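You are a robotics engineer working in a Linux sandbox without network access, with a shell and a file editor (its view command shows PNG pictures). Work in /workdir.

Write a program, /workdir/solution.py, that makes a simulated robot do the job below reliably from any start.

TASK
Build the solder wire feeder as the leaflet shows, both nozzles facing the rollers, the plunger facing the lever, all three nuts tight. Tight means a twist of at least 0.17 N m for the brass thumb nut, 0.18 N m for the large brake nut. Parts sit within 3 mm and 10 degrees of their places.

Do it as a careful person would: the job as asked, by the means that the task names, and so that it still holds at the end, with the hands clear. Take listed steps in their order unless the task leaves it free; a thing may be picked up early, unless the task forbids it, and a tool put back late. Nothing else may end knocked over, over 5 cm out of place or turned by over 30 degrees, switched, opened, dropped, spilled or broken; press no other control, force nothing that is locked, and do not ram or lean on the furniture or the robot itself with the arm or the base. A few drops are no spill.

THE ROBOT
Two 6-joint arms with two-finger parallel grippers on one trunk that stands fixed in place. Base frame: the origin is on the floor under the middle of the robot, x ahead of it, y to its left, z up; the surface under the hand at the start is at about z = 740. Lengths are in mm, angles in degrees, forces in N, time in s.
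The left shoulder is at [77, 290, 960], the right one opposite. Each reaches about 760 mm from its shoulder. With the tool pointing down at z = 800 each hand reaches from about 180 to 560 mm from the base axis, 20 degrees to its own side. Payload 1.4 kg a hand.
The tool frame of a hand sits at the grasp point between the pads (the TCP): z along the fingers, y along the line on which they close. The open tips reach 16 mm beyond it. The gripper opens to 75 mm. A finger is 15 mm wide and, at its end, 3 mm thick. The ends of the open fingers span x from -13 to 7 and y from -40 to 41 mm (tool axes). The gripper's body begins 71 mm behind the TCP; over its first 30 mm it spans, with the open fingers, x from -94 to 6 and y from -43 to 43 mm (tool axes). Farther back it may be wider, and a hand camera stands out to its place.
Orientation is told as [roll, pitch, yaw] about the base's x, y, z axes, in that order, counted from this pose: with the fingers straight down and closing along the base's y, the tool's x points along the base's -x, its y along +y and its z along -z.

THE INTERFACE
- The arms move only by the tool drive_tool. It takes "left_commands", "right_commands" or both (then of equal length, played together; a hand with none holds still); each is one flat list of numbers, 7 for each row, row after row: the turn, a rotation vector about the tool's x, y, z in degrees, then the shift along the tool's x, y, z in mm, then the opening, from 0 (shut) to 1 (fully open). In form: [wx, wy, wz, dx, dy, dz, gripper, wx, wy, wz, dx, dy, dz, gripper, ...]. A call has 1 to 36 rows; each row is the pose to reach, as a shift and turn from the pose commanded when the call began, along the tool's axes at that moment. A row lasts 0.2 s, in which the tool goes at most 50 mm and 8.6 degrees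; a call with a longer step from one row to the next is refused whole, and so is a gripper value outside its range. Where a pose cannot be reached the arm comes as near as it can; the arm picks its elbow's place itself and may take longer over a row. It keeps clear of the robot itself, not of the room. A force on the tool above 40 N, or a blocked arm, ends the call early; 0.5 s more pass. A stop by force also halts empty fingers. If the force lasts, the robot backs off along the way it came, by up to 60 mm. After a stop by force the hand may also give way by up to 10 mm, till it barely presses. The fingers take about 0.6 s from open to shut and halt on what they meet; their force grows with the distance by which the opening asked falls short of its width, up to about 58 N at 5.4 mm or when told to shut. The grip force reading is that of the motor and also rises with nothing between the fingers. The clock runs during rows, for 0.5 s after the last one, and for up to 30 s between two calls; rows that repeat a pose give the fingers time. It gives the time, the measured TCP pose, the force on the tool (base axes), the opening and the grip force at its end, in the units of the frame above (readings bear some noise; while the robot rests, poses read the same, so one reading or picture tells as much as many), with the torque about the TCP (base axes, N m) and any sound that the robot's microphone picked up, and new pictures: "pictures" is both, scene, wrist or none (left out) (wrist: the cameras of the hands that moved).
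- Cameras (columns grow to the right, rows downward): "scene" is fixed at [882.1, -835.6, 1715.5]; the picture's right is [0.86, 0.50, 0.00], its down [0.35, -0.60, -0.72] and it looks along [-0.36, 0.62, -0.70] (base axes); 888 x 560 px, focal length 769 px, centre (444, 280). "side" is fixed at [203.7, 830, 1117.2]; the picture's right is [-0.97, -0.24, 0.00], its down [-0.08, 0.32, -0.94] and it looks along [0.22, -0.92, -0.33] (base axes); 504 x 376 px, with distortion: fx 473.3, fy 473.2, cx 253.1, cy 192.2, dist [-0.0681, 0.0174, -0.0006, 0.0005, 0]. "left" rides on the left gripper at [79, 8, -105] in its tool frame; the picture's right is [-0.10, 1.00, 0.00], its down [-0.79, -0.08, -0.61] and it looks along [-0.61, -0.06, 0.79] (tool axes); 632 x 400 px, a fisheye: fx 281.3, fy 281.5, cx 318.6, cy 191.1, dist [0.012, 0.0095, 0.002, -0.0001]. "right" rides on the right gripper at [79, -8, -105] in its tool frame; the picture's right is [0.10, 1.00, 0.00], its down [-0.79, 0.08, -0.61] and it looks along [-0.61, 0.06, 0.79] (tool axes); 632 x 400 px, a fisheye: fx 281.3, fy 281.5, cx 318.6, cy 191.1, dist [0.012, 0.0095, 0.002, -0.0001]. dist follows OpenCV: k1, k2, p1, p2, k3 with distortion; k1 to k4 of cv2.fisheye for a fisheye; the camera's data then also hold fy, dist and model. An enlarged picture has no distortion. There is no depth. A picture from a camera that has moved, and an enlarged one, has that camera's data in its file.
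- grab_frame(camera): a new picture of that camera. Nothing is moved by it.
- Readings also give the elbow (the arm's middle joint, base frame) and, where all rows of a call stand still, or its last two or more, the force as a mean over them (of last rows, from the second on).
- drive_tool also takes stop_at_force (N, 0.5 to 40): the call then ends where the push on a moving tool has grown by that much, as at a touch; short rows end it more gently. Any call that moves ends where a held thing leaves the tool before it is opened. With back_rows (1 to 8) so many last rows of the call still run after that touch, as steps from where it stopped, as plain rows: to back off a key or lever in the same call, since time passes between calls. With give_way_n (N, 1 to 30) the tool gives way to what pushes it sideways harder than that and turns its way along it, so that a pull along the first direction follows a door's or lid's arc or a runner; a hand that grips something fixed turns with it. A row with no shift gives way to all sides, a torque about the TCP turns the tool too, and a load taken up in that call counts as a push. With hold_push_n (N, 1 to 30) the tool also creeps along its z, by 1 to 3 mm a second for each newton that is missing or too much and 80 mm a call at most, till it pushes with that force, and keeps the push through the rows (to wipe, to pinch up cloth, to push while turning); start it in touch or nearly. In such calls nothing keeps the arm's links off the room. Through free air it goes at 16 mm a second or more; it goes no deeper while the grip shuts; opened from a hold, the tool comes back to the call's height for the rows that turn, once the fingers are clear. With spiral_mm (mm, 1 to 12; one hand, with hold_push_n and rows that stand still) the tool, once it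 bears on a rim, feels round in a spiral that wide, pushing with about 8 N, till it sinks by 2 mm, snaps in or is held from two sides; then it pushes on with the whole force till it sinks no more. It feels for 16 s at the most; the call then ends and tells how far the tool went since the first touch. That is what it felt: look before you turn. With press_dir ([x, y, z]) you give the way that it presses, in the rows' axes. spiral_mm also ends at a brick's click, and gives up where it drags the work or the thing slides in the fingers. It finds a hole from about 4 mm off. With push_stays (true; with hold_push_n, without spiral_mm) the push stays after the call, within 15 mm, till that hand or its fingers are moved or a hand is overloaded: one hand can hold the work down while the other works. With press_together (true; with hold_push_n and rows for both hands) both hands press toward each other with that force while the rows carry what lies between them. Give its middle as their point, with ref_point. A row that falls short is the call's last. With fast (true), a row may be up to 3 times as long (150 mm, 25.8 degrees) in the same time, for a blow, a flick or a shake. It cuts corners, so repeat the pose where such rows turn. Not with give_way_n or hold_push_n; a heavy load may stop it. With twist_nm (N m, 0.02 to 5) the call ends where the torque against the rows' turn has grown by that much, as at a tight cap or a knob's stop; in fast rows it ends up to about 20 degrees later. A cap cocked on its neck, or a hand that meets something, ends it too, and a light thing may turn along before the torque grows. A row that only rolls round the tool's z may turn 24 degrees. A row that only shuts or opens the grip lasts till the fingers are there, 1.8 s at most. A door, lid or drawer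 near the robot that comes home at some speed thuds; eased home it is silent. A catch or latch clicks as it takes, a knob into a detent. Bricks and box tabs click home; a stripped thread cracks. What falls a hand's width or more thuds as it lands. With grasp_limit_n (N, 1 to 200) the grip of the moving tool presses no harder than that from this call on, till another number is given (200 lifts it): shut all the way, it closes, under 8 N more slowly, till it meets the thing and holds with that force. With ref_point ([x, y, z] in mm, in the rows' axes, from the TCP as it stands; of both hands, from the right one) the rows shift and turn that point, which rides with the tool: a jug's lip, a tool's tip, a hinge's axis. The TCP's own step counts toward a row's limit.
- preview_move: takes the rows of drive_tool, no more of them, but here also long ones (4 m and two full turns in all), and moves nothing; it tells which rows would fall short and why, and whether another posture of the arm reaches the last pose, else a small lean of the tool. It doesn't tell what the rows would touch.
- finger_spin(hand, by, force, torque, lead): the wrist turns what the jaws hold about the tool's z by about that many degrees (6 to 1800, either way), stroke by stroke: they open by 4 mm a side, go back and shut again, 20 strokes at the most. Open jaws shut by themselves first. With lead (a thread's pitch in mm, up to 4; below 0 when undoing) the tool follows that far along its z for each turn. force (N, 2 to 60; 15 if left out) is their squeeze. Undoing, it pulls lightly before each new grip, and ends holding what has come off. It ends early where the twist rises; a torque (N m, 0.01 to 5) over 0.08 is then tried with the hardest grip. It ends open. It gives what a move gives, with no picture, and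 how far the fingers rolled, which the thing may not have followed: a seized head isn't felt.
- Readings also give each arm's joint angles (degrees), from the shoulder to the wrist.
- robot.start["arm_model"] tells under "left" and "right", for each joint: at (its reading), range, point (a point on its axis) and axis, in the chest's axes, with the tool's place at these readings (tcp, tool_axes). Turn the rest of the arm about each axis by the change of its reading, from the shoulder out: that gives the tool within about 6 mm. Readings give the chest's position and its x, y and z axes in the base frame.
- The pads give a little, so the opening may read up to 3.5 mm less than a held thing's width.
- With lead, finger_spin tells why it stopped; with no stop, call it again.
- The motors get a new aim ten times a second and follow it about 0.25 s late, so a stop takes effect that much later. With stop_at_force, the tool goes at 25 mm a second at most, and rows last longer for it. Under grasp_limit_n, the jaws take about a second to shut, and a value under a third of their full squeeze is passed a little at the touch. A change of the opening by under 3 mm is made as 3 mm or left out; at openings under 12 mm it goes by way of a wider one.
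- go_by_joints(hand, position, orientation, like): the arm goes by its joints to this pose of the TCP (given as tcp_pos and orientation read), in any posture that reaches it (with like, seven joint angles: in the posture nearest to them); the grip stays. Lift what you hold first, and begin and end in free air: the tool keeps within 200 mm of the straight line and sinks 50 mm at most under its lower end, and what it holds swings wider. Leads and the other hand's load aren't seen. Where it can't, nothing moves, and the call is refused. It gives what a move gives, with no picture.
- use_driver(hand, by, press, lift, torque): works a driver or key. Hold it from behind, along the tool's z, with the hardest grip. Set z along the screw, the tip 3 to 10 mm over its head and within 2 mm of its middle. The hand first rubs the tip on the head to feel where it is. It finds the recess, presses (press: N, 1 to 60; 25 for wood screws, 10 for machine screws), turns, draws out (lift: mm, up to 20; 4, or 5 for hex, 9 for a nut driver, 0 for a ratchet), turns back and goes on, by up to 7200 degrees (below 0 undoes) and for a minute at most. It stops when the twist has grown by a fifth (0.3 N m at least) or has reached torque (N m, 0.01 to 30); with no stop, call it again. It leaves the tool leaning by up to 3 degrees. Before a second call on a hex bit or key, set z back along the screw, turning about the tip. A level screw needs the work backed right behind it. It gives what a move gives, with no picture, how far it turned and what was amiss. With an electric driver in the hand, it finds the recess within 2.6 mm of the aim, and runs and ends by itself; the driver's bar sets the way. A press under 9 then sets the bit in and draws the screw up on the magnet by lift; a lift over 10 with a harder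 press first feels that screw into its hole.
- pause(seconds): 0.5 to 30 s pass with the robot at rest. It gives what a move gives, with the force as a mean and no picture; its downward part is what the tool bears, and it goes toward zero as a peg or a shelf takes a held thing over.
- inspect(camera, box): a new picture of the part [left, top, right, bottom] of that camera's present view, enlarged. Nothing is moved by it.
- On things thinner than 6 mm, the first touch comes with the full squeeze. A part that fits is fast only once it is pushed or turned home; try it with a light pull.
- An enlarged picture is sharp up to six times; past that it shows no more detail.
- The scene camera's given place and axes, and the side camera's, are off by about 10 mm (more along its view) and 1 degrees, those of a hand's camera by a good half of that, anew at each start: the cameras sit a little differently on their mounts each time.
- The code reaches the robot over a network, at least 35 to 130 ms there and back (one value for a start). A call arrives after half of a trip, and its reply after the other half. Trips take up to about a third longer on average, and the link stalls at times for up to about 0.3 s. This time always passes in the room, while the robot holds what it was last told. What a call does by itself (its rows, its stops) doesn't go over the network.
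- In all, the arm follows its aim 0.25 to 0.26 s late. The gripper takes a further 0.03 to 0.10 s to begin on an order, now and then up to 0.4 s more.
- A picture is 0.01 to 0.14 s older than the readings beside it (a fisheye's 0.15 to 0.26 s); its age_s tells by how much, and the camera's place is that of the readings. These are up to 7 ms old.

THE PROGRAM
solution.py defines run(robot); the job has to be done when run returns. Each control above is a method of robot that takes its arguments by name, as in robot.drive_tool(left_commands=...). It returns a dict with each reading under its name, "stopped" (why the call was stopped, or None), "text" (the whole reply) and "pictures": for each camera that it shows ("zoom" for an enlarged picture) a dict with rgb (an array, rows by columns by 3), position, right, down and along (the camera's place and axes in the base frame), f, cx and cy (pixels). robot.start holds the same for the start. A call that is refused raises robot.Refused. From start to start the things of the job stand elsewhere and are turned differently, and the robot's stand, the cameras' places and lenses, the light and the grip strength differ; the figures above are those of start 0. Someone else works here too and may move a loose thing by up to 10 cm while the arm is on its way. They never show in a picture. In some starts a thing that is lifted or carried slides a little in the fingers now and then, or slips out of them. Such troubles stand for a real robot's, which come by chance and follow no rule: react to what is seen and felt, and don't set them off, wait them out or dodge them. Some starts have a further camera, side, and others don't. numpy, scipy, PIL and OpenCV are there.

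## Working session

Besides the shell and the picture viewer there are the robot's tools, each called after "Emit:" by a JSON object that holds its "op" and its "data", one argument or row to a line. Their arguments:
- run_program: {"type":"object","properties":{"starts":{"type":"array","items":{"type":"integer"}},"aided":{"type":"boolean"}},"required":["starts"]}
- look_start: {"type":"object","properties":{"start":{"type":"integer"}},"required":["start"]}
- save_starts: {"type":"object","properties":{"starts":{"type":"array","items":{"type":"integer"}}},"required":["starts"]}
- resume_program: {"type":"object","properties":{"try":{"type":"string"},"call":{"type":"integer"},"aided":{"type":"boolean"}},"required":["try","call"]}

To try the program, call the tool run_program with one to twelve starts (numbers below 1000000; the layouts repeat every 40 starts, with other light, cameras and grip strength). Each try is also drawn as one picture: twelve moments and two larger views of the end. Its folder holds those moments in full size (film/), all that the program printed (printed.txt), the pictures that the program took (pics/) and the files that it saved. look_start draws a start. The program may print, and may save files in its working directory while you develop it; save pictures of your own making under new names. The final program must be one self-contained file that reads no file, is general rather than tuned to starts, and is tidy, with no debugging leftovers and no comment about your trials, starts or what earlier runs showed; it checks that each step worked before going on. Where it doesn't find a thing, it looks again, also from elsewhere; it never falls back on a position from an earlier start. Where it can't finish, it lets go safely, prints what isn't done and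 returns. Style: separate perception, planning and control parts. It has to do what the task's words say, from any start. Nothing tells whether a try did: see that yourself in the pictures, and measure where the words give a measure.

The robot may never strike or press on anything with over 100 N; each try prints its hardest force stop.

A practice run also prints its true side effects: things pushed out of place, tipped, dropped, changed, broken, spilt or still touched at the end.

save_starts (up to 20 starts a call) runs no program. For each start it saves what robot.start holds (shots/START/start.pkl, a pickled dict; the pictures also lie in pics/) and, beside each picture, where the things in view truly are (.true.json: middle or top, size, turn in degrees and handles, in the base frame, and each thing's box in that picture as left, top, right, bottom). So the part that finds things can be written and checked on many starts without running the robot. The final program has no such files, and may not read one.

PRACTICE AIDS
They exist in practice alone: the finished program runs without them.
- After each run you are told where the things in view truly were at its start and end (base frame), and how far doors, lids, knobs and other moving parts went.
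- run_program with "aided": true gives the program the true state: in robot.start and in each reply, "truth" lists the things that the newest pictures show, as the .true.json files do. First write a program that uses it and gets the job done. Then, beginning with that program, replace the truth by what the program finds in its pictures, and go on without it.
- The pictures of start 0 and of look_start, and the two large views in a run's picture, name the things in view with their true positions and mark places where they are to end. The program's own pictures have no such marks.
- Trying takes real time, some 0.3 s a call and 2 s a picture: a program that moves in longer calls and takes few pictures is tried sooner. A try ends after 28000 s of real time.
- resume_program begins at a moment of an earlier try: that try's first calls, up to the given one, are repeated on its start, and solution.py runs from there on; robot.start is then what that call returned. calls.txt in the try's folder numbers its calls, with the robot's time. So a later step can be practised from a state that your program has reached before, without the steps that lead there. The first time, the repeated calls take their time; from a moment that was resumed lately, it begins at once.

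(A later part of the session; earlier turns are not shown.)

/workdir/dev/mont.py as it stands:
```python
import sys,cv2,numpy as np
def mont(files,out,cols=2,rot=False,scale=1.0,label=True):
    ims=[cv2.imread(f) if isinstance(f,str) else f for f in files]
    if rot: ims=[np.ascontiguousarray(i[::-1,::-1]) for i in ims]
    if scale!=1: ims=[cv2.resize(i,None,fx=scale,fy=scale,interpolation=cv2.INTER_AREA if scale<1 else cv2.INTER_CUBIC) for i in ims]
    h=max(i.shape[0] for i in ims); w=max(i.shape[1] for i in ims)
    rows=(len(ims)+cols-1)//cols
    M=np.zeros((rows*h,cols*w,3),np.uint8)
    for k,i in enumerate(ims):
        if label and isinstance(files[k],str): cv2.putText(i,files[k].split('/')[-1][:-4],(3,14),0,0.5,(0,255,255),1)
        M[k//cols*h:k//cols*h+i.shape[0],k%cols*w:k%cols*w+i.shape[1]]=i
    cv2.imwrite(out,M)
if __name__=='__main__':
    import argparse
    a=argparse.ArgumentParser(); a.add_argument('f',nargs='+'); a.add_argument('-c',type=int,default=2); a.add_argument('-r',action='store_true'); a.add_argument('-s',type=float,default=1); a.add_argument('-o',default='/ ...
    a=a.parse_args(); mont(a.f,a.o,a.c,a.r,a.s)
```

```bash
cd /workdir; cat src/d_edges.py src/e_world.py
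```

```text
# =============================================================================
# Perception: fitting the edges of known shapes to pictures
# =============================================================================

class Picture:
    """An undistorted picture; poses given to it are in the camera's frame."""

    DIRECTIONS = 8

    def __init__(self, data):
        self.rgb = np.asarray(data["rgb"])
        self.smooth = cv2.GaussianBlur(self.rgb.astype(np.float32), (0, 0), 0.7)
        self.f = data["f"]
        self.centre = np.array([data["cx"], data["cy"]]) - 0.5
        self.size = np.array(self.rgb.shape[1::-1])

    def project(self, points):
        return self.f * points[..., :2] / np.maximum(points[..., 2:], 1.0) + self.centre

    def rays(self, pixels):
        flat = (np.asarray(pixels, float) - self.centre) / self.f
        return np.concatenate([flat, np.ones_like(flat[..., :1])], axis=-1)

    def shows(self, pixels, border=3):
        return ((pixels > border) & (pixels < self.size - 1 - border)).all(-1)

    def colours(self, pixels):
        return cv2.remap(self.smooth, pixels.astype(np.float32), None, cv2.INTER_LINEAR,
                         borderMode=cv2.BORDER_REPLICATE)

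    def cells(self, pixels):
        whole = np.clip(np.rint(pixels), 0, self.size - 1).astype(int)
        return whole[..., 1], whole[..., 0]

    @cached_property
    def hsv(self):
        return cv2.cvtColor(cv2.blur(self.smooth, (3, 3)) / 255, cv2.COLOR_RGB2HSV)

    def has_colour(self, pixels, colour):
        (low, high), hsv = np.transpose(colour), self.hsv[self.cells(pixels)]
        hsv[..., 0] = (hsv[..., 0] - low[0]) % 360 + low[0]
        return ((hsv >= low) & (hsv <= high + 1e-3)).all(-1) & self.shows(pixels)

    @cached_property
    def edge_map(self):
        """For each direction and pixel, the nearest edge pixel of about that direction."""
        soft = cv2.GaussianBlur(self.smooth, (0, 0), 0.8)
        dx, dy = (cv2.Sobel(soft, cv2.CV_32F, *order) for order in ((1, 0), (0, 1)))
        level = max(22.0, 4.0 * np.median(np.hypot(dx, dy)[::4, ::4]))
        rows, columns = np.nonzero(cv2.Canny(dx.astype(np.int16), dy.astype(np.int16), level, 1.7 * level, None, True))
        dx, dy = dx[rows, columns], dy[rows, columns]
        heading = np.degrees(np.arctan2(2 * (dx * dy).sum(1), (dx * dx - dy * dy).sum(1))) / 2 + 90
        nearest = np.empty((self.DIRECTIONS, *self.rgb.shape[:2], 2), np.int16)
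        for k in range(self.DIRECTIONS):
            chosen = np.abs(wrap(heading - k * 180 / self.DIRECTIONS, 180)) < 21
            blank = np.ones(self.rgb.shape[:2], np.uint8)
            blank[rows[chosen], columns[chosen]] = 0
            labels = cv2.distanceTransformWithLabels(blank, cv2.DIST_L2, 3, labelType=cv2.DIST_LABEL_PIXEL)[1]
            nearest[k] = np.vstack([(-999, -999), np.c_[columns, rows][chosen]]).astype(np.int16)[labels]
        return nearest

    def nearest_edge(self, pixels, along):
        direction = np.rint(np.arctan2(along[..., 1], along[..., 0]) * self.DIRECTIONS / np.pi).astype(int)
        return self.edge_map[(direction % self.DIRECTIONS, *self.cells(pixels))]


class Outline:
    """The edge samples of a shape that one picture shows, a few pixels apart."""

    STEP = 0.5

    def __init__(self, picture, shape, pose, blockers=(), spacing=4.0, most=900):
        self.picture = picture
        eye = inv(pose)[:3, 3]
        index = shape.facing(eye)
        pixels = picture.project(apply(pose, shape.samples[index, :3]))
        ahead = picture.project(apply(pose, shape.samples[index, :3] + shape.samples[index, 3:6])) - pixels
        length = norm(ahead, axis=1) * picture.shows(pixels)
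        keep = np.flatnonzero(np.diff(np.cumsum(length) // max(spacing, length.sum() / most), prepend=0) > 0)
        keep = keep[~shape.hides(eye, shape.samples[index[keep], :3], -0.06)]
        for other, other_pose, margin in blockers:
            into = inv(other_pose) @ pose
            keep = keep[~other.hides(apply(into, eye), apply(into, shape.samples[index[keep], :3]), margin)]
        self.index = index[keep]
        self.points = shape.samples[self.index, :3]
        self.weight = shape.samples[self.index, 13]
        self.pixels = pixels[keep]
        self.along = ahead[keep] / length[keep, None]
        self.normal = self.along[:, ::-1] * (1, -1)

    def __len__(self):
        return len(self.index)

    def contrast(self, reach):
        """Offsets along the normals, and how clear an edge of the right direction lies at each."""
        offsets = np.arange(-np.ceil(reach) - 1.5, np.ceil(reach) + 1.6, self.STEP)
        line = self.pixels[:, None] + offsets[:, None] * self.normal[:, None]
        before, middle, after = (self.picture.colours(line + k * self.along[:, None]) for k in (-1.5, 0, 1.5))
        mean = (before + middle + after) / 3
        across = norm(mean[:, 2:] - mean[:, :-2], axis=2)
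        lengthwise = norm(after - before, axis=2)[:, 1:-1] / 3
        return offsets[1:-1], np.maximum(across - lengthwise, 0)

    def match(self, spread):
        """Find the likeliest edge near each sample, given its spread in pixels."""
        offsets, contrast = self.contrast(min(2.5 * spread.max(), 60))
        low, mid, high = contrast[:, :-2], contrast[:, 1:-1], contrast[:, 2:]
        offsets = offsets[1:-1]
        wide = cv2.dilate(contrast, np.ones((1, 11), np.uint8))[:, 1:-1]
        peak = (mid > low) & (mid >= high) & (mid > 2.0) & (mid > 0.45 * wide)
        peak &= np.abs(offsets) <= 2.5 * spread[:, None]
        score = peak * mid / (mid + 15) * np.exp(-0.5 * (offsets / spread[:, None]) ** 2)
        best = score.argmax(1)
        low, mid, high, found = (a[np.arange(len(best)), best] for a in (low, mid, high, peak))
        fraction = 0.5 * (low - high) / np.minimum(low - 2 * mid + high, -1e-6)
        self.edge = self.pixels + (found * (offsets[best] + self.STEP * fraction))[:, None] * self.normal
        self.trust = found * mid ** 2 / (mid ** 2 + 30)

    def misfit(self, pose):
        return ((self.edge - self.picture.project(apply(pose, self.points))) * self.normal).sum(1)

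    def slopes(self, pose):
        """Pixels that each sample moves along its normal for a twist in the shape's frame."""
        p = apply(pose, self.points)
        inward = -(self.normal * p[..., :2]).sum(-1, keepdims=True) / p[..., 2:]
        pull = np.concatenate([self.normal + 0 * inward, inward], -1) * self.picture.f / p[..., 2:] @ pose[..., :3, :3]
        return np.concatenate([pull, np.radians(np.cross(self.points, pull))], -1)


@dataclass
class Fit:
    pose: np.ndarray
    support: float = 0.0                # share of the expected edges that were found
    count: int = 0
    information: np.ndarray = None      # what the pictures alone tell about a twist from the pose,
    pull: np.ndarray = None             # as a quadratic and a linear term


def fit_edges(pictures, shape, guess, doubt, blockers=(), start=None, search=None, rounds=7):
    """Refine a pose. doubt is the guess's spread and search that of the start, as covariances."""
    search = doubt if search is None else search
    pose, stiffness = guess if start is None else start, inv(doubt)
    for narrowing in np.r_[0.6 ** np.arange(rounds - 2), 0, 0]:
        outlines = [o for o in (Outline(p, shape, pose, blockers) for p in pictures) if len(o) > 3]
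        if not outlines:
            return Fit(pose)
        spreads = []
        for outline in outlines:
            slopes = outline.slopes(pose)
            spreads.append(np.hypot(narrowing * np.sqrt((slopes @ search * slopes).sum(1)), 1.2))
            outline.match(spreads[-1])
        spread = np.concatenate(spreads)
        trust = np.concatenate([o.trust for o in outlines])
        worth = np.concatenate([o.weight for o in outlines])
        for width in (1.0, 0.6, 0.4, 0.35, 0.35):
            misfit = np.concatenate([o.misfit(pose) for o in outlines])
            slopes = np.vstack([o.slopes(pose) for o in outlines])
            weight = trust * worth / (1 + (misfit / (width * spread)) ** 2) ** 1.5 / (0.5 + 0.4 * spread) ** 2
            information, pull = slopes.T @ (slopes * weight[:, None]), slopes.T @ (weight * misfit)
            change = np.linalg.solve(information + stiffness, pull - stiffness @ to_twist(inv(guess) @ pose))
            pose = pose @ from_twist(change)
    agrees = (np.abs(misfit) < 1.0) & (trust > 0.2)
    return Fit(pose, float(worth @ agrees / worth.sum()), int(agrees.sum()), information, pull - information @ change)


def snap(picture, shape, guess, doubt, blockers, tries):
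    """Draw many poses around a guess onto the nearest edges. Gives their scores and the poses."""
    outline = Outline(picture, shape, guess, blockers, 2.0, 80 + 15 * len(shape.solids))
    if len(outline) < 12:
        return np.zeros(1), guess[None]
    twists = np.random.default_rng(0).multivariate_normal(np.zeros(6), doubt, tries, method="cholesky")
    twists[0] = 0
    poses, stiffness = guess @ from_twist(twists), inv(doubt)
    fine = 1.0 + 0.2 * picture.f / norm(guess[:3, 3])
    coarse = max(0.04 * norm(np.ptp(outline.pixels, axis=0)), 2 * fine)
    for width in np.geomspace(coarse, fine, 9):
        pixels = picture.project(apply(poses, outline.points))
        gap = picture.nearest_edge(pixels, outline.along) - pixels
        weight = outline.weight / (1 + (gap * gap).sum(-1) / width ** 2) ** 2 / width ** 2
        slopes = outline.slopes(poses)
        weighted = (slopes * weight[..., None]).swapaxes(1, 2)
        pull = weighted @ (gap * outline.normal).sum(-1, keepdims=True) - stiffness @ twists[..., None]
        poses = poses @ from_twist(np.linalg.solve(weighted @ slopes + stiffness, pull)[..., 0])
        twists = to_twist(inv(guess) @ poses)
    pixels = picture.project(apply(poses, outline.points))
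    gap = picture.nearest_edge(pixels, outline.along) - pixels
    scores = np.exp(-0.5 * (gap * gap).sum(-1) / fine ** 2) @ outline.weight / (outline.weight.sum() + 3)
    return scores - 0.002 * (twists @ stiffness * twists).sum(1), poses


def locate(pictures, shape, guesses, doubt, blockers=(), tries=40, finalists=3):
    """The best fit of a shape near any of the guesses; the first picture leads the search."""
    found = [(score, pose, guess) for guess in guesses
             for score, pose in zip(*snap(pictures[0], shape, guess, doubt, blockers, tries))]
    found.sort(key=lambda item: -item[0])
    fits, starts = [], []
    for score, pose, guess in found:
        if len(fits) == finalists or score < found[0][0] - 0.15:
            break
        if all(norm(pose[:3, 3] - p[:3, 3]) > 2 or norm(pose[:3, :3] - p[:3, :3]) > 0.3 for p in starts):
            starts.append(pose)
            fits.append(fit_edges(pictures, shape, guess, doubt, blockers, pose, spread_of(0.4, 0.4, 0.1, 0.1), 4))
    return max(fits, key=lambda fit: fit.support)


def scan(picture, kind, plane, xs, ys, count):
    """Poses of a kind standing on a plane, best first, at which its top face matches the picture."""
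    samples = kind.shape.samples
    rim = samples[(np.abs(samples[:, 2] - kind.top) < 0.01) & (np.abs(samples[:, 5]) < 0.01)]
    run = np.cumsum(norm(rim[:, 3:6], axis=1))
    rim = rim[np.searchsorted(run, np.linspace(0, run[-1], 32, endpoint=False))]
    reach = norm(rim[:, :2], axis=1).max()
    step = max(1.5, reach / 18)
    grid = np.stack(np.meshgrid(np.arange(*xs, step), np.arange(*ys, step), 0.0), -1).reshape(-1, 1, 3)
    spots = picture.project(apply(plane, grid + [(*spot, kind.top) for spot in kind.spots]))
    grid = grid[picture.has_colour(spots, kind.colour).mean(1) >= (0.5 if kind.symmetry else 0.75)]
    if not len(grid):
        return []
    yaws = np.arange(0, 180, np.degrees(1.5 * step / reach)) if kind.symmetry > 90 else [0]
    scores = []
    for yaw in yaws:
        pixels, ahead = (picture.project(apply(plane, grid + apply(rot_z(yaw), points)))
                         for points in (rim[:, :3], rim[:, :3] + rim[:, 3:6]))
        gap = norm(picture.nearest_edge(pixels, ahead - pixels) - pixels, axis=2)
        scores.append(np.exp(-0.5 * (gap / (0.7 * step * picture.f / apply(plane, grid)[..., 2] + 0.5)) ** 2).mean(1))
    best, scores, poses = np.argmax(scores, axis=0), np.max(scores, axis=0), []
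    while len(poses) < count and scores.max() > 0.35:
        k = scores.argmax()
        poses.append(shift(*grid[k, 0]) @ rot_z(yaws[best[k]]))
        scores[norm(grid[:, 0] - grid[k], axis=1) < max(8, reach / 4)] = 0
    return poses
# =============================================================================
# Perception: where the things are, and how the arms' readings err
# =============================================================================

WORKSPACE = (170, 790), (-620, 620)


class Thing:
    def __init__(self, kind, slot):
        self.kind = kind
        self.slot = slot        # its x, y, z and yaw in the world's state
        self.known = False
        self.seat = None        # its pose on the housing, once it is fitted


class World:
    """A Kalman filter over the things' places and each arm's joint offsets and camera mount."""

    ARM_SPREAD = (0.8, 0.8, 0.8, 2.5, 2.5, 2.5, 3, 3, 6, 0.5, 0.5, 0.5)

    def __init__(self, arms):
        kinds = [BASE, TRAY, TRAY] + [step.kind for step in LEAFLET]
        self.arms = arms
        self.things = [Thing(kind, 12 * len(arms) + 4 * k + np.arange(4)) for k, kind in enumerate(kinds)]
        self.housing, self.trays, self.parts = self.things[0], self.things[1:3], self.things[3:]
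        self.covariance = np.diag(np.square(self.ARM_SPREAD * len(arms) + (0.0,) * 4 * len(kinds)))
        self.state = np.zeros(len(self.covariance))
        for k, arm in enumerate(arms):
            arm.errors = self.state[12 * k:12 * k + 12]
        self.cover_rests = None
        self.ground = np.stack(np.meshgrid(*[np.arange(*span, 5.0) for span in WORKSPACE], TABLE), -1)[:, :, 0]
        self.bare = np.zeros(self.ground.shape[:2], bool)

    def pose(self, thing, state=None):
        if thing.seat is not None:
            return self.pose(self.housing, state) @ thing.seat
        x, y, z, yaw = (self.state if state is None else state)[thing.slot]
        return shift(x, y, z) @ rot_z(yaw)

    def put(self, thing, pose, across, up, yaw):
        """Set a thing's place anew, with its spread."""
        thing.known, thing.seat = True, None
        self.state[thing.slot] = *pose[:3, 3], yaw_of(pose)
        self.covariance[thing.slot] = self.covariance[:, thing.slot] = 0
        self.loosen(thing, across, up, yaw)

    def loosen(self, thing, across, up, yaw):
        self.covariance[thing.slot, thing.slot] += np.square([across, across, up, yaw])

    def standing(self):
        return [thing for thing in self.things if thing.known and all(arm.held is not thing for arm in self.arms)]

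    def blockers(self, arm, subject, housing=None):
        """All that can hide the subject from the arm's camera; housing is its pose there, if just seen."""
        view, tool = inv(arm.camera), inv(arm.mount)
        housing = view @ self.pose(self.housing) if housing is None else housing
        found = gripper_blockers(tool, arm.opening, 0.6 if subject is arm.held else 1.2)
        if arm.held not in (None, subject):
            found.append((arm.held.kind.shape, tool @ arm.grasp, 1.5))
        for thing in self.standing():
            if thing is not subject and thing.kind is not TRAY:
                pose = view @ self.pose(thing) if thing.seat is None else housing @ thing.seat
                found.append((thing.kind.shape, pose, 1.0 if subject is self.housing else -0.7))
        return found

    def _expect(self, predict):
        """A pose that follows from the state, its slopes and its covariance."""
        guess = predict(self.state)
        slopes = to_twist(inv(guess) @ [predict(self.state + step) for step in 0.01 * np.eye(len(self.state))]).T / 0.01
        return guess, slopes, slopes @ self.covariance @ slopes.T

    def _learn(self, predict, fit, noise):
        guess, slopes, spread = self._expect(predict)
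        gain = self.covariance @ slopes.T @ inv(np.eye(6) + fit.information @ (spread + noise))
        self.state += gain @ (fit.information @ to_twist(inv(guess) @ fit.pose) + fit.pull)
        self.covariance -= gain @ fit.information @ slopes @ self.covariance
        self.covariance = (self.covariance + self.covariance.T) / 2 + 1e-4 * np.eye(len(self.state))

    def _seen_by(self, arm, thing):
        return lambda state: inv(arm.camera_with(state[12 * self.arms.index(arm):][:12])) @ self.pose(thing, state)

    def _noise(self, thing, pose):
        own = spread_of(0.6, 0.6, 0.15, 0.15) if thing is self.housing else spread_of(1.2, 1.2, 1.0, 1.0)
        return own + carried(spread_of(0.2, 0.004 * norm(pose[:3, 3]), 0.1, 0.1), pose)

    def sight_fingers(self, arm):
        """Learn from the fingers' outline how the camera sits on the hand."""
        def predict(state):
            return inv(arm.given_mount @ from_twist(state[12 * self.arms.index(arm):][6:12]))

        shape = finger_outline(arm.opening)
        guess, _, spread = self._expect(predict)
        fit = locate([arm.look(apply(guess, shape.points))], shape, [guess], 1.5 * spread, tries=300)
        if fit.support > 0.7:
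            self._learn(predict, fit, spread_of(0.1, 0.1, 0.1, 0.1))
        return fit.support > 0.7

    def sight(self, arm, thing):
        """Look at a thing where it is expected. Gives its pose as this arm sees it now, or None."""
        predict, shape, picture = self._seen_by(arm, thing), thing.kind.shape, None
        for across, yaw, tries in ((0.2, 0.1, 8), (6, 4, 200)) if thing is self.housing else ((1, 2, 20), (5, 12, 150)):
            self.loosen(thing, across, 0, yaw)
            guess, _, spread = self._expect(predict)
            picture = picture or arm.look(apply(guess, shape.points), 22)
            doubt = 2 * (spread + self._noise(thing, guess))
            fit = locate([picture], shape, [guess], doubt, self.blockers(arm, thing), tries)
            if fit.support > (0.72 if tries < 100 else 0.6) and fit.count > 40:
                self._learn(predict, fit, self._noise(thing, guess))
                return arm.camera @ fit.pose
        return None

    def sight_held(self, arm, doubt):
        """Measure how the held part sits in the fingers. Gives the picture, or None if it is not seen."""
        shape, guess = arm.held.kind.shape, inv(arm.mount) @ arm.grasp
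        picture = arm.look(apply(guess, shape.points), 28)
        for spread, tries in ((doubt, 12), ((4, 0.7, 4, 2, 12, 3), 200)):
            middle = shift(*-apply(arm.grasp, (0, 0, arm.held.kind.top))) @ arm.grasp
            spread = carried(np.diag(np.square(spread)), middle) + spread_of(0, 0, 0, spread[4])
            fit = locate([picture], shape, [guess], spread, self.blockers(arm, arm.held), tries)
            if fit.support > (0.7 if tries < 100 else 0.55) and fit.count > 40:
                spin = 0 if arm.held.kind.symmetry else yaw_of(inv(guess) @ fit.pose)
                arm.grasp = arm.mount @ fit.pose @ rot_z(-spin)
                return picture
        return None

    def sight_seated(self, arm, thing, seat, rise=3.0):
        """A part's pose on the housing, looked for at its seat and above it; None if it is not there."""
        housing = self.sight(arm, self.housing)
        if housing is None:
            return None
        housing, shape = inv(arm.camera) @ housing, thing.kind.shape
        guesses = [housing @ seat @ shift(z=z) for z in np.arange(0, rise, 4.0)]
        picture = arm.look(np.vstack([apply(guess, shape.points) for guess in guesses]), 14)
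        fit = locate([picture], shape, guesses, spread_of(0.7, 2, 1.5, 2), self.blockers(arm, thing, housing), 25)
        return inv(housing) @ fit.pose if fit.support > 0.55 and fit.count > 30 else None

    def discover(self, arm, picture, wanted):
        """Search a picture for the wanted things, and check each find in a closer one."""
        for kind in dict.fromkeys(thing.kind for thing in wanted):
            floor = {BASE: DECK, TRAY: TABLE, COVER: COVER_RESTS}.get(kind, TRAY_FLOOR)
            plane = inv(arm.camera) @ shift(z=floor)
            for place in scan(picture, kind, plane, *WORKSPACE, 8):
                missing = [thing for thing in wanted if thing.kind is kind and not thing.known]
                if missing:
                    x, y = (arm.camera @ plane @ place)[:2, 3]
                    self._confirm(arm, picture, missing[0], shift(x, y, floor) @ rot_z(yaw_of(place)))

    def _confirm(self, arm, picture, thing, place):
        kind, predict = thing.kind, self._seen_by(arm, thing)
        rivals = [other for other in self.standing() if other in (self.trays if kind is TRAY else self.parts)]
        if any(norm(self.pose(other)[:2, 3] - place[:2, 3]) < (150 if kind is TRAY else 13) for other in rivals):
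            return
        self.put(thing, place, 8, 0.3 if kind in (BASE, TRAY) else 6 if kind is COVER else 2, 5)
        thing.known = False
        guess, _, spread = self._expect(predict)
        doubt, blockers = 1.5 * (spread + self._noise(thing, guess)), self.blockers(arm, thing)
        turns = rot_z(np.array({360: (0, 180), 90: (0, 18, 36, 54, 72)}.get(kind.symmetry, (0,))))
        fit = locate([picture], kind.shape, guess @ turns, doubt, blockers, 200 if kind is BASE else 30)
        if fit.support < 0.5:
            return
        closer = arm.look(apply(fit.pose, kind.shape.points), 12)
        fit = locate([closer], kind.shape, fit.pose @ turns, doubt / 2, blockers, 100 if kind is BASE else 30)
        spots = closer.project(apply(fit.pose, [(*spot, kind.top) for spot in kind.spots]))
        whole = len(Outline(closer, kind.shape, fit.pose))
        if fit.support > 0.68 and fit.count > max(0.5 * whole, 30) and closer.has_colour(spots, kind.colour).any():
            thing.known = True
            self.state[thing.slot[3]] += yaw_of(inv(guess) @ fit.pose)
            self.loosen(thing, 100, 0, 30)
            self._learn(predict, fit, 4 * self._noise(thing, guess))
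            if kind is COVER and self.cover_rests is None:
                self.cover_rests = self.pose(thing)

    def map_ground(self, arm, picture):
        """Note where the picture shows the table's own colour."""
        pixels = picture.project(apply(inv(arm.camera), self.ground))
        shown = picture.shows(pixels)
        for thing in self.standing():
            local = apply(inv(self.pose(thing)), self.ground)[..., :2]
            shown &= (np.abs(local) > thing.kind.shape.points[:, :2].max(0)).any(-1)
        if shown.any():
            colours = picture.colours(pixels) + 1
            tint = colours / colours.sum(-1, keepdims=True)
            self.bare |= shown & (norm(tint - np.median(tint[shown], axis=0), axis=-1) < 0.045)
```

```bash
cd /workdir; cat src/f_planning.py; cat dev/common.py
```

```text
# =============================================================================
# Planning: views, grips, and the way of a part to its seat
# =============================================================================

CRUISE = DECK + 85          # height of the fingertips, or of what they hold, on the way
TILTS = (0, 10, 20, 30, 38, 46)
FINGERTIP = np.array([2.0, 0.0, 16.0])


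def view_pose(arm, point, distance, turn=0.0):
    """A tool pose from which the camera sees a point clear of the fingers, as steeply as the arm allows."""
    target = apply(arm.mount, distance * np.array([0, -0.32, 0.947]))
    for tilt in (0, 8, 16, 24, 32, 40):
        tool = shift(*point) @ pointing(bearing(arm.side, point) + turn, tilt) @ shift(*-target)
        tool[0, 3], tool[2, 3] = max(tool[0, 3], 230), max(tool[2, 3], CRUISE + 20)
        if arm.room_at(tool) > 1 and tool[0, 3] < 500:
            break
    return tool


def park_pose(arm):
    return shift(*shoulder(arm.side)) @ rot_z(50 * arm.side) @ shift(260, 0, 20) @ DOWN


@cache
def hand_points(opening):
    """Points on the fingers' ends, and on the rest of the hand."""
    levels, backs, thicknesses = np.array(FINGER_SECTIONS)[::-1].T

    def finger(heights, step):
        return [(x, side * (opening / 2 + share * np.interp(z, levels, thicknesses)), z)
                for z in heights for back in [np.interp(z, levels, backs)]
                for x in np.linspace(back, 6.7, int((6.7 - back) / step) + 2) for share in (0.3, 1) for side in (1, -1)]

    palm = itertools.product(range(-94, 7, 12), range(-48, 49, 12), [-66])
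    camera = itertools.product((68, 80, 92, 104), range(-24, 25, 12), (-132, -96))
    return np.array(finger(np.arange(16, -12, -3.0), 4)), np.array([*finger(range(-14, -60, -8), 10), *palm, *camera])


class Terrain:
    """A map of heights. Beyond the known things, where the leaflet stands, it rises steeply."""

    CORNER = np.array([0, -800])

    def __init__(self, world, without=None):
        patches = []
        if world.cover_rests is not None:
            patches.append((COVER_RESTS, apply(world.cover_rests, block((-52, 52), (-22, 22), (0, 1)))))
        for thing in world.standing():
            solids = [apply(world.pose(thing), solid.points) for solid in thing.kind.shape.solids]
            patches += [(TABLE if thing is without else points[:, 2].max(), points) for points in solids]
        beyond = np.ones((1600, 1000), np.uint8)
        self._fill(beyond, np.vstack([block((0, 400), (-800, 800), (0, 1))] + [points for _, points in patches]), 0)
        heights = TABLE + 2 * np.maximum(cv2.distanceTransform(beyond, cv2.DIST_L2, 5) - 22, 0)
        floors = [apply(world.pose(tray), block((-113, 113), (-88, 88), (0, 1))) for tray in world.trays if tray.known]
        for top, points in sorted(patches, key=lambda patch: patch[0]):
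            while floors and top > TABLE + TRAY.top + 1.5:
                self._fill(heights, floors.pop(), TRAY_FLOOR)
            self._fill(heights, points, top)
        self.tight, self.roomy = (cv2.dilate(heights, cv2.getStructuringElement(cv2.MORPH_ELLIPSE, (size, size)))
                                  for size in (3, 13))

    def _cells(self, points):
        return np.clip(np.rint(points[..., :2] - self.CORNER), 0, (999, 1599)).astype(np.int32)

    def _fill(self, layer, points, value):
        cv2.fillConvexPoly(layer, cv2.convexHull(self._cells(points)), float(value))

    def headroom(self, layer, points):
        cells = self._cells(points)
        return (points[..., 2] - layer[cells[..., 1], cells[..., 0]]).min(-1)

    def hand_cost(self, tools, opening):
        """Nothing for a hand well clear of all, a little for a tight spot, infinite for a collision."""
        ends, rest = hand_points(opening)
        costs = [np.zeros(0)]
        for first in range(0, len(tools), 1000):
            low, high = (apply(tools[first:first + 1000], points) for points in (ends, rest))
            free = (self.headroom(self.tight, low) > 0.4) & (self.headroom(self.roomy, high) > 4)
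            costs.append(np.where(free, np.clip(0.1 * (1 - self.headroom(self.roomy, low)), 0, 0.5), np.inf))
        return np.concatenate(costs)


@dataclass(eq=False)
class Grip:
    tool: np.ndarray            # in the part's frame
    width: float
    cost: float


def grips(width, tip, yaws=(0,), x=0.0, cost=0.0):
    """Grips of one width, the fingertips at a height on the part, with every tilt of the hand."""
    return [Grip(rot_z(yaw) @ shift(x, 0, tip + 4.6 * np.sin(np.radians(tilt))) @ pointing(0, tilt) @ shift(*-FINGERTIP),
                 width, cost + ((tilt - 8) / 36) ** 2) for yaw in yaws for tilt in TILTS]


GRIPS = {
    DRIVE: grips(28, 2.5, range(0, 90, 15)),
    LEVER: grips(13.6, 2) + grips(6, 10.5, range(0, 180, 15), cost=0.5),
    SPRING: grips(14, 10.5, (0, 180)) + grips(22, 10.5, (90, 270), cost=0.1),
    PINCH: grips(27, 2.5),
    GUIDE: grips(12, 10.5, (0, 180)) + grips(12, 13, (0, 180), cost=0.1) + grips(12, 15, (0, 180), cost=0.2),
    SLEEVE: grips(15, 11),
    COVER: [grip for x in (0, -20, -62) for tip in (-4, 0.8) for grip in grips(56, tip, x=x, cost=0.1 * tip + 0.4 - x / 120)],
    BRASS_NUT: grips(25, 5),
    DISC: grips(40, 2),
    SPOOL: grips(52, 18),
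    COLLAR: grips(22, 2),
    BRAKE_NUT: grips(34, 5),
}


def posture_cost(arm, terrain, tools, opening):
    """How awkward each tool pose is, with the way straight up from it; infinite where it cannot be had."""
    lifted = tools.copy()
    lifted[:, 2, 3] = np.maximum(tools[:, 2, 3] + 30, (tools[:, 2, 3] > DECK + 10) * (DECK + 88))
    room = np.minimum(arm.room_at(tools), arm.room_at(lifted))
    cost = 0.8 * np.clip(1 - room / 14, 0, 1) ** 2 + 0.2 * (arm.joints_for(tools)[:, 5] / 100) ** 2
    cost[room < 2] = np.inf
    cost[room >= 2] += terrain.hand_cost(tools[room >= 2], opening)
    return cost


def likenesses(kind):
    """The turns that leave a part the same."""
    return rot_z(np.arange(0, 360, kind.symmetry or 10))


def resting_places(world, terrain, thing):
    """Poses on the bare table and in the trays where a part can be set down to be taken anew."""
    kind = thing.kind
    room = cv2.distanceTransform(world.bare.astype(np.uint8), cv2.DIST_L2, 3) * 5
    spots = [spot for spot in world.ground[::8, ::8][room[::8, ::8] > 35] if 220 < spot[0] < 520 and abs(spot[1]) < 260]
    for tray in world.trays:
        if tray.known:
            spots += [(*apply(world.pose(tray), (x, y, 0))[:2], TRAY_FLOOR) for x in (-60, 0, 60) for y in (-45, 0, 45)]
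    yaws = np.arange(0, kind.symmetry or 1, 30 if kind is not COVER else 15)
    places = np.array([shift(*spot) @ rot_z(yaw) for spot in spots for yaw in yaws]).reshape(-1, 4, 4)
    size = kind.shape.points[:, :2].max(0) + 8
    floor = np.array(list(itertools.product(*[np.linspace(-s, s, int(s / 4) + 2) for s in size], [1.0])))
    return places[terrain.headroom(terrain.roomy, apply(places, floor)) > 0]


@dataclass(eq=False)
class Leg:
    """One carry of a part. Of the part's like poses, start and end are those that suit the grip."""
    arm: "Arm"
    grip: Grip
    start: np.ndarray
    end: np.ndarray
    final: bool
    cost: float


def plan_leg(world, thing, step):
    """The first carry on the cheapest way of a part to its seat, by way of resting places if need be."""
    terrain, turns = Terrain(world, thing), likenesses(thing.kind)
    options = list(itertools.product(world.arms, GRIPS[thing.kind]))
    ends = np.array([world.pose(thing), world.pose(world.housing) @ step.seat])
    leg = None
    for staged in (False, True):
        places = np.vstack([ends, resting_places(world, terrain, thing)]) if staged else ends
        poses = (places[:, None] @ turns).reshape(-1, 4, 4)
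        costs = np.array([posture_cost(arm, terrain, poses @ grip.tool, grip.width + 7) + grip.cost / 2 + 1
                          for arm, grip in options]).reshape(len(options), len(places), len(turns))
        best = costs.min(2)
        if step.pitch:
            best[:, 1] += 30 / (np.isfinite(costs[:, 1]).sum(1) + 0.1)
        to_go = np.where(np.arange(len(places)) == 1, 0, np.inf)
        for _ in range(3):
            to_go[2:] = (best + (best + to_go).min(1)[:, None]).min(0)[2:]
        total = best[:, :1] + best + to_go
        option, place = np.unravel_index(total.argmin(), total.shape)
        if np.isfinite(total.min()):
            start, end = (places[k] @ turns[costs[option, k].argmin()] for k in (0, place))
            leg = Leg(*options[option], start, end, place == 1, total.min())
            if leg.cost < 4:
                break
    return leg


def swing(side, start, goal):
    """Tool poses along an arc about the shoulder, the hand turning evenly."""
    def coordinates(tool):
        x, y, z = apply(tool, np.negative(HAND)) - shoulder(side)
        heading = np.degrees(np.arctan2(y, x))
        return np.r_[heading, np.hypot(x, y), z, Rotation.from_matrix((rot_z(-heading) @ tool @ DOWN)[:3, :3]).as_euler("xyz", True)]

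    def pose(heading, out, z, roll, pitch, yaw):
        return (shift(*shoulder(side)) @ rot_z(heading) @ shift(out, 0, z)
                @ rot_z(yaw) @ rot_y(pitch) @ rot_x(roll) @ DOWN @ shift(*HAND))

    first, last = coordinates(start), coordinates(goal)
    rough = np.array([pose(*row) for row in np.linspace(first, last, 11)])
    steps = to_twist(inv(rough[:-1]) @ rough[1:])
    count = int(10 * max(norm(steps[:, :3], axis=1).max() / 35, norm(steps[:, 3:], axis=1).max() / 6.3)) + 1
    return [pose(*row) for row in np.linspace(first, last, count + 1)[1:]]
import sys,glob,pickle,os,time
sys.path.insert(0,'/workdir/dev')
for _f in sorted(glob.glob('/workdir/src/*.py')): exec(compile(open(_f).read(),_f,'exec'))
from mont import mont
from plot import panel,grid
np.set_printoptions(suppress=True,linewidth=200,precision=2)
def campose(p): return make_pose(np.c_[p['right'],p['down'],p['along']],p['position'])
def draw(pic,items,scale=1,blockers=()):
    im=cv2.resize(np.ascontiguousarray(pic.rgb[:,:,::-1]),None,fx=scale,fy=scale,interpolation=cv2.INTER_CUBIC)
    for shape,pose in items:
        o=Outline(pic,shape,pose,blockers)
        if not len(o): continue
        o.match(np.full(len(o),1.2)); m=o.misfit(pose)
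        for u,e,t in zip(o.pixels,m,o.trust):
            cv2.circle(im,tuple(np.round(((u+.5)*scale-.5)*8).astype(int).tolist()),6,(0,255,0) if abs(e)<1 and t>.2 else (0,0,255),-1,cv2.LINE_AA,3)
    return im
import lib0
def loadlog(d):
    L=pickle.load(open(f'/workdir/runs/{d}/log.pkl','rb'))
    return {t:(r['pictures']['zoom'],l,c) for t,c,r,l in L if 'zoom' in r.get('pictures',{})}
def bundle(views,shape,gauge=None,prior=0.5,show=True):
    """views: (pics,pose,blockers[,doubt]); solves per-piece shift and extents."""
    n=shape.piece.max()+1; A=[];b=[];w=[]
    lo=np.array([shape.samples[shape.piece==k,:3].min(0) if (shape.piece==k).any() else np.zeros(3) for k in range(n)]); hi=np.array([shape.samples[shape.piece==k,:3].max(0) if (shape.piece==k).any() else np.zeros(3) for k in range(n)])
    N=7*n+6*len(views); pcs=[]; S=np.full(N,1e-4); S[:7*n]=1/prior**2
    for i,v in enumerate(views):
        pics,pose,bl=v[:3]
        if len(v)>3: S[7*n+6*i:7*n+6*i+6]=1/np.square(v[3])
        for p in pics:
            o=Outline(p,shape,pose,bl,2.5)
            if len(o)<4: continue
            sp=np.full(len(o),max(1.2,0.45*p.f/np.median(apply(pose,o.points)[:,2]))); o.match(sp); J=o.slopes(pose); k=shape.piece[o.index]
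            rel=(o.points-(lo+hi)[k]/2)/np.maximum((hi-lo)[k]/2,1e-3); M=np.zeros((len(o),N)); M[:,7*n+6*i:7*n+6*i+6]=J
            rnd=(abs((hi-lo)[k,0]-(hi-lo)[k,1])<.1); top=(rel[:,2]>.999)&rnd
            rad=(J[:,:2]*rel[:,:2]).sum(1)
            cols=np.c_[J[:,0],J[:,1],np.where(rnd,rad*~top,J[:,0]*rel[:,0]),np.where(rnd,top*rad/np.maximum(norm(rel[:,:2],axis=1),.1),J[:,1]*rel[:,1]),J[:,2]*(1-rel[:,2])/2,J[:,2]*(1+rel[:,2])/2,0*rad]
            for c in range(7): M[np.arange(len(o)),7*k+c]=cols[:,c]
            A.append(M); b.append(o.misfit(pose)); w.append(o.trust); pcs.append(k)
    A=np.vstack(A); b=np.concatenate(b); w=np.concatenate(w); pcs=np.concatenate(pcs); x=np.zeros(N)
    for k,c in (gauge or []): S[7*k+c]=1e6
    for s in (3,2,1.5,1,.7,.6,.6,.6):
        W=w/(1+((b-A@x)/s)**2)**1.5; x=np.linalg.solve(A.T@(A*W[:,None])+np.diag(S),A.T@(W*b))
    r=b-A@x
    if show:
        print('piece centre | half | z | dx dy d(r|hx) d(rtop|hy) dz0 dz1 | n inl')
        for k in range(n):
            if (pcs==k).any(): print(k,((lo+hi)/2)[k,:2],((hi-lo)/2)[k,:2],lo[k,2].round(2),hi[k,2].round(2),'|',x[7*k:7*k+6],(pcs==k).sum(),np.mean(((abs(r)<1)&(w>.2))[pcs==k]).round(2))
    return x[7*n:].reshape(-1,6)
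```

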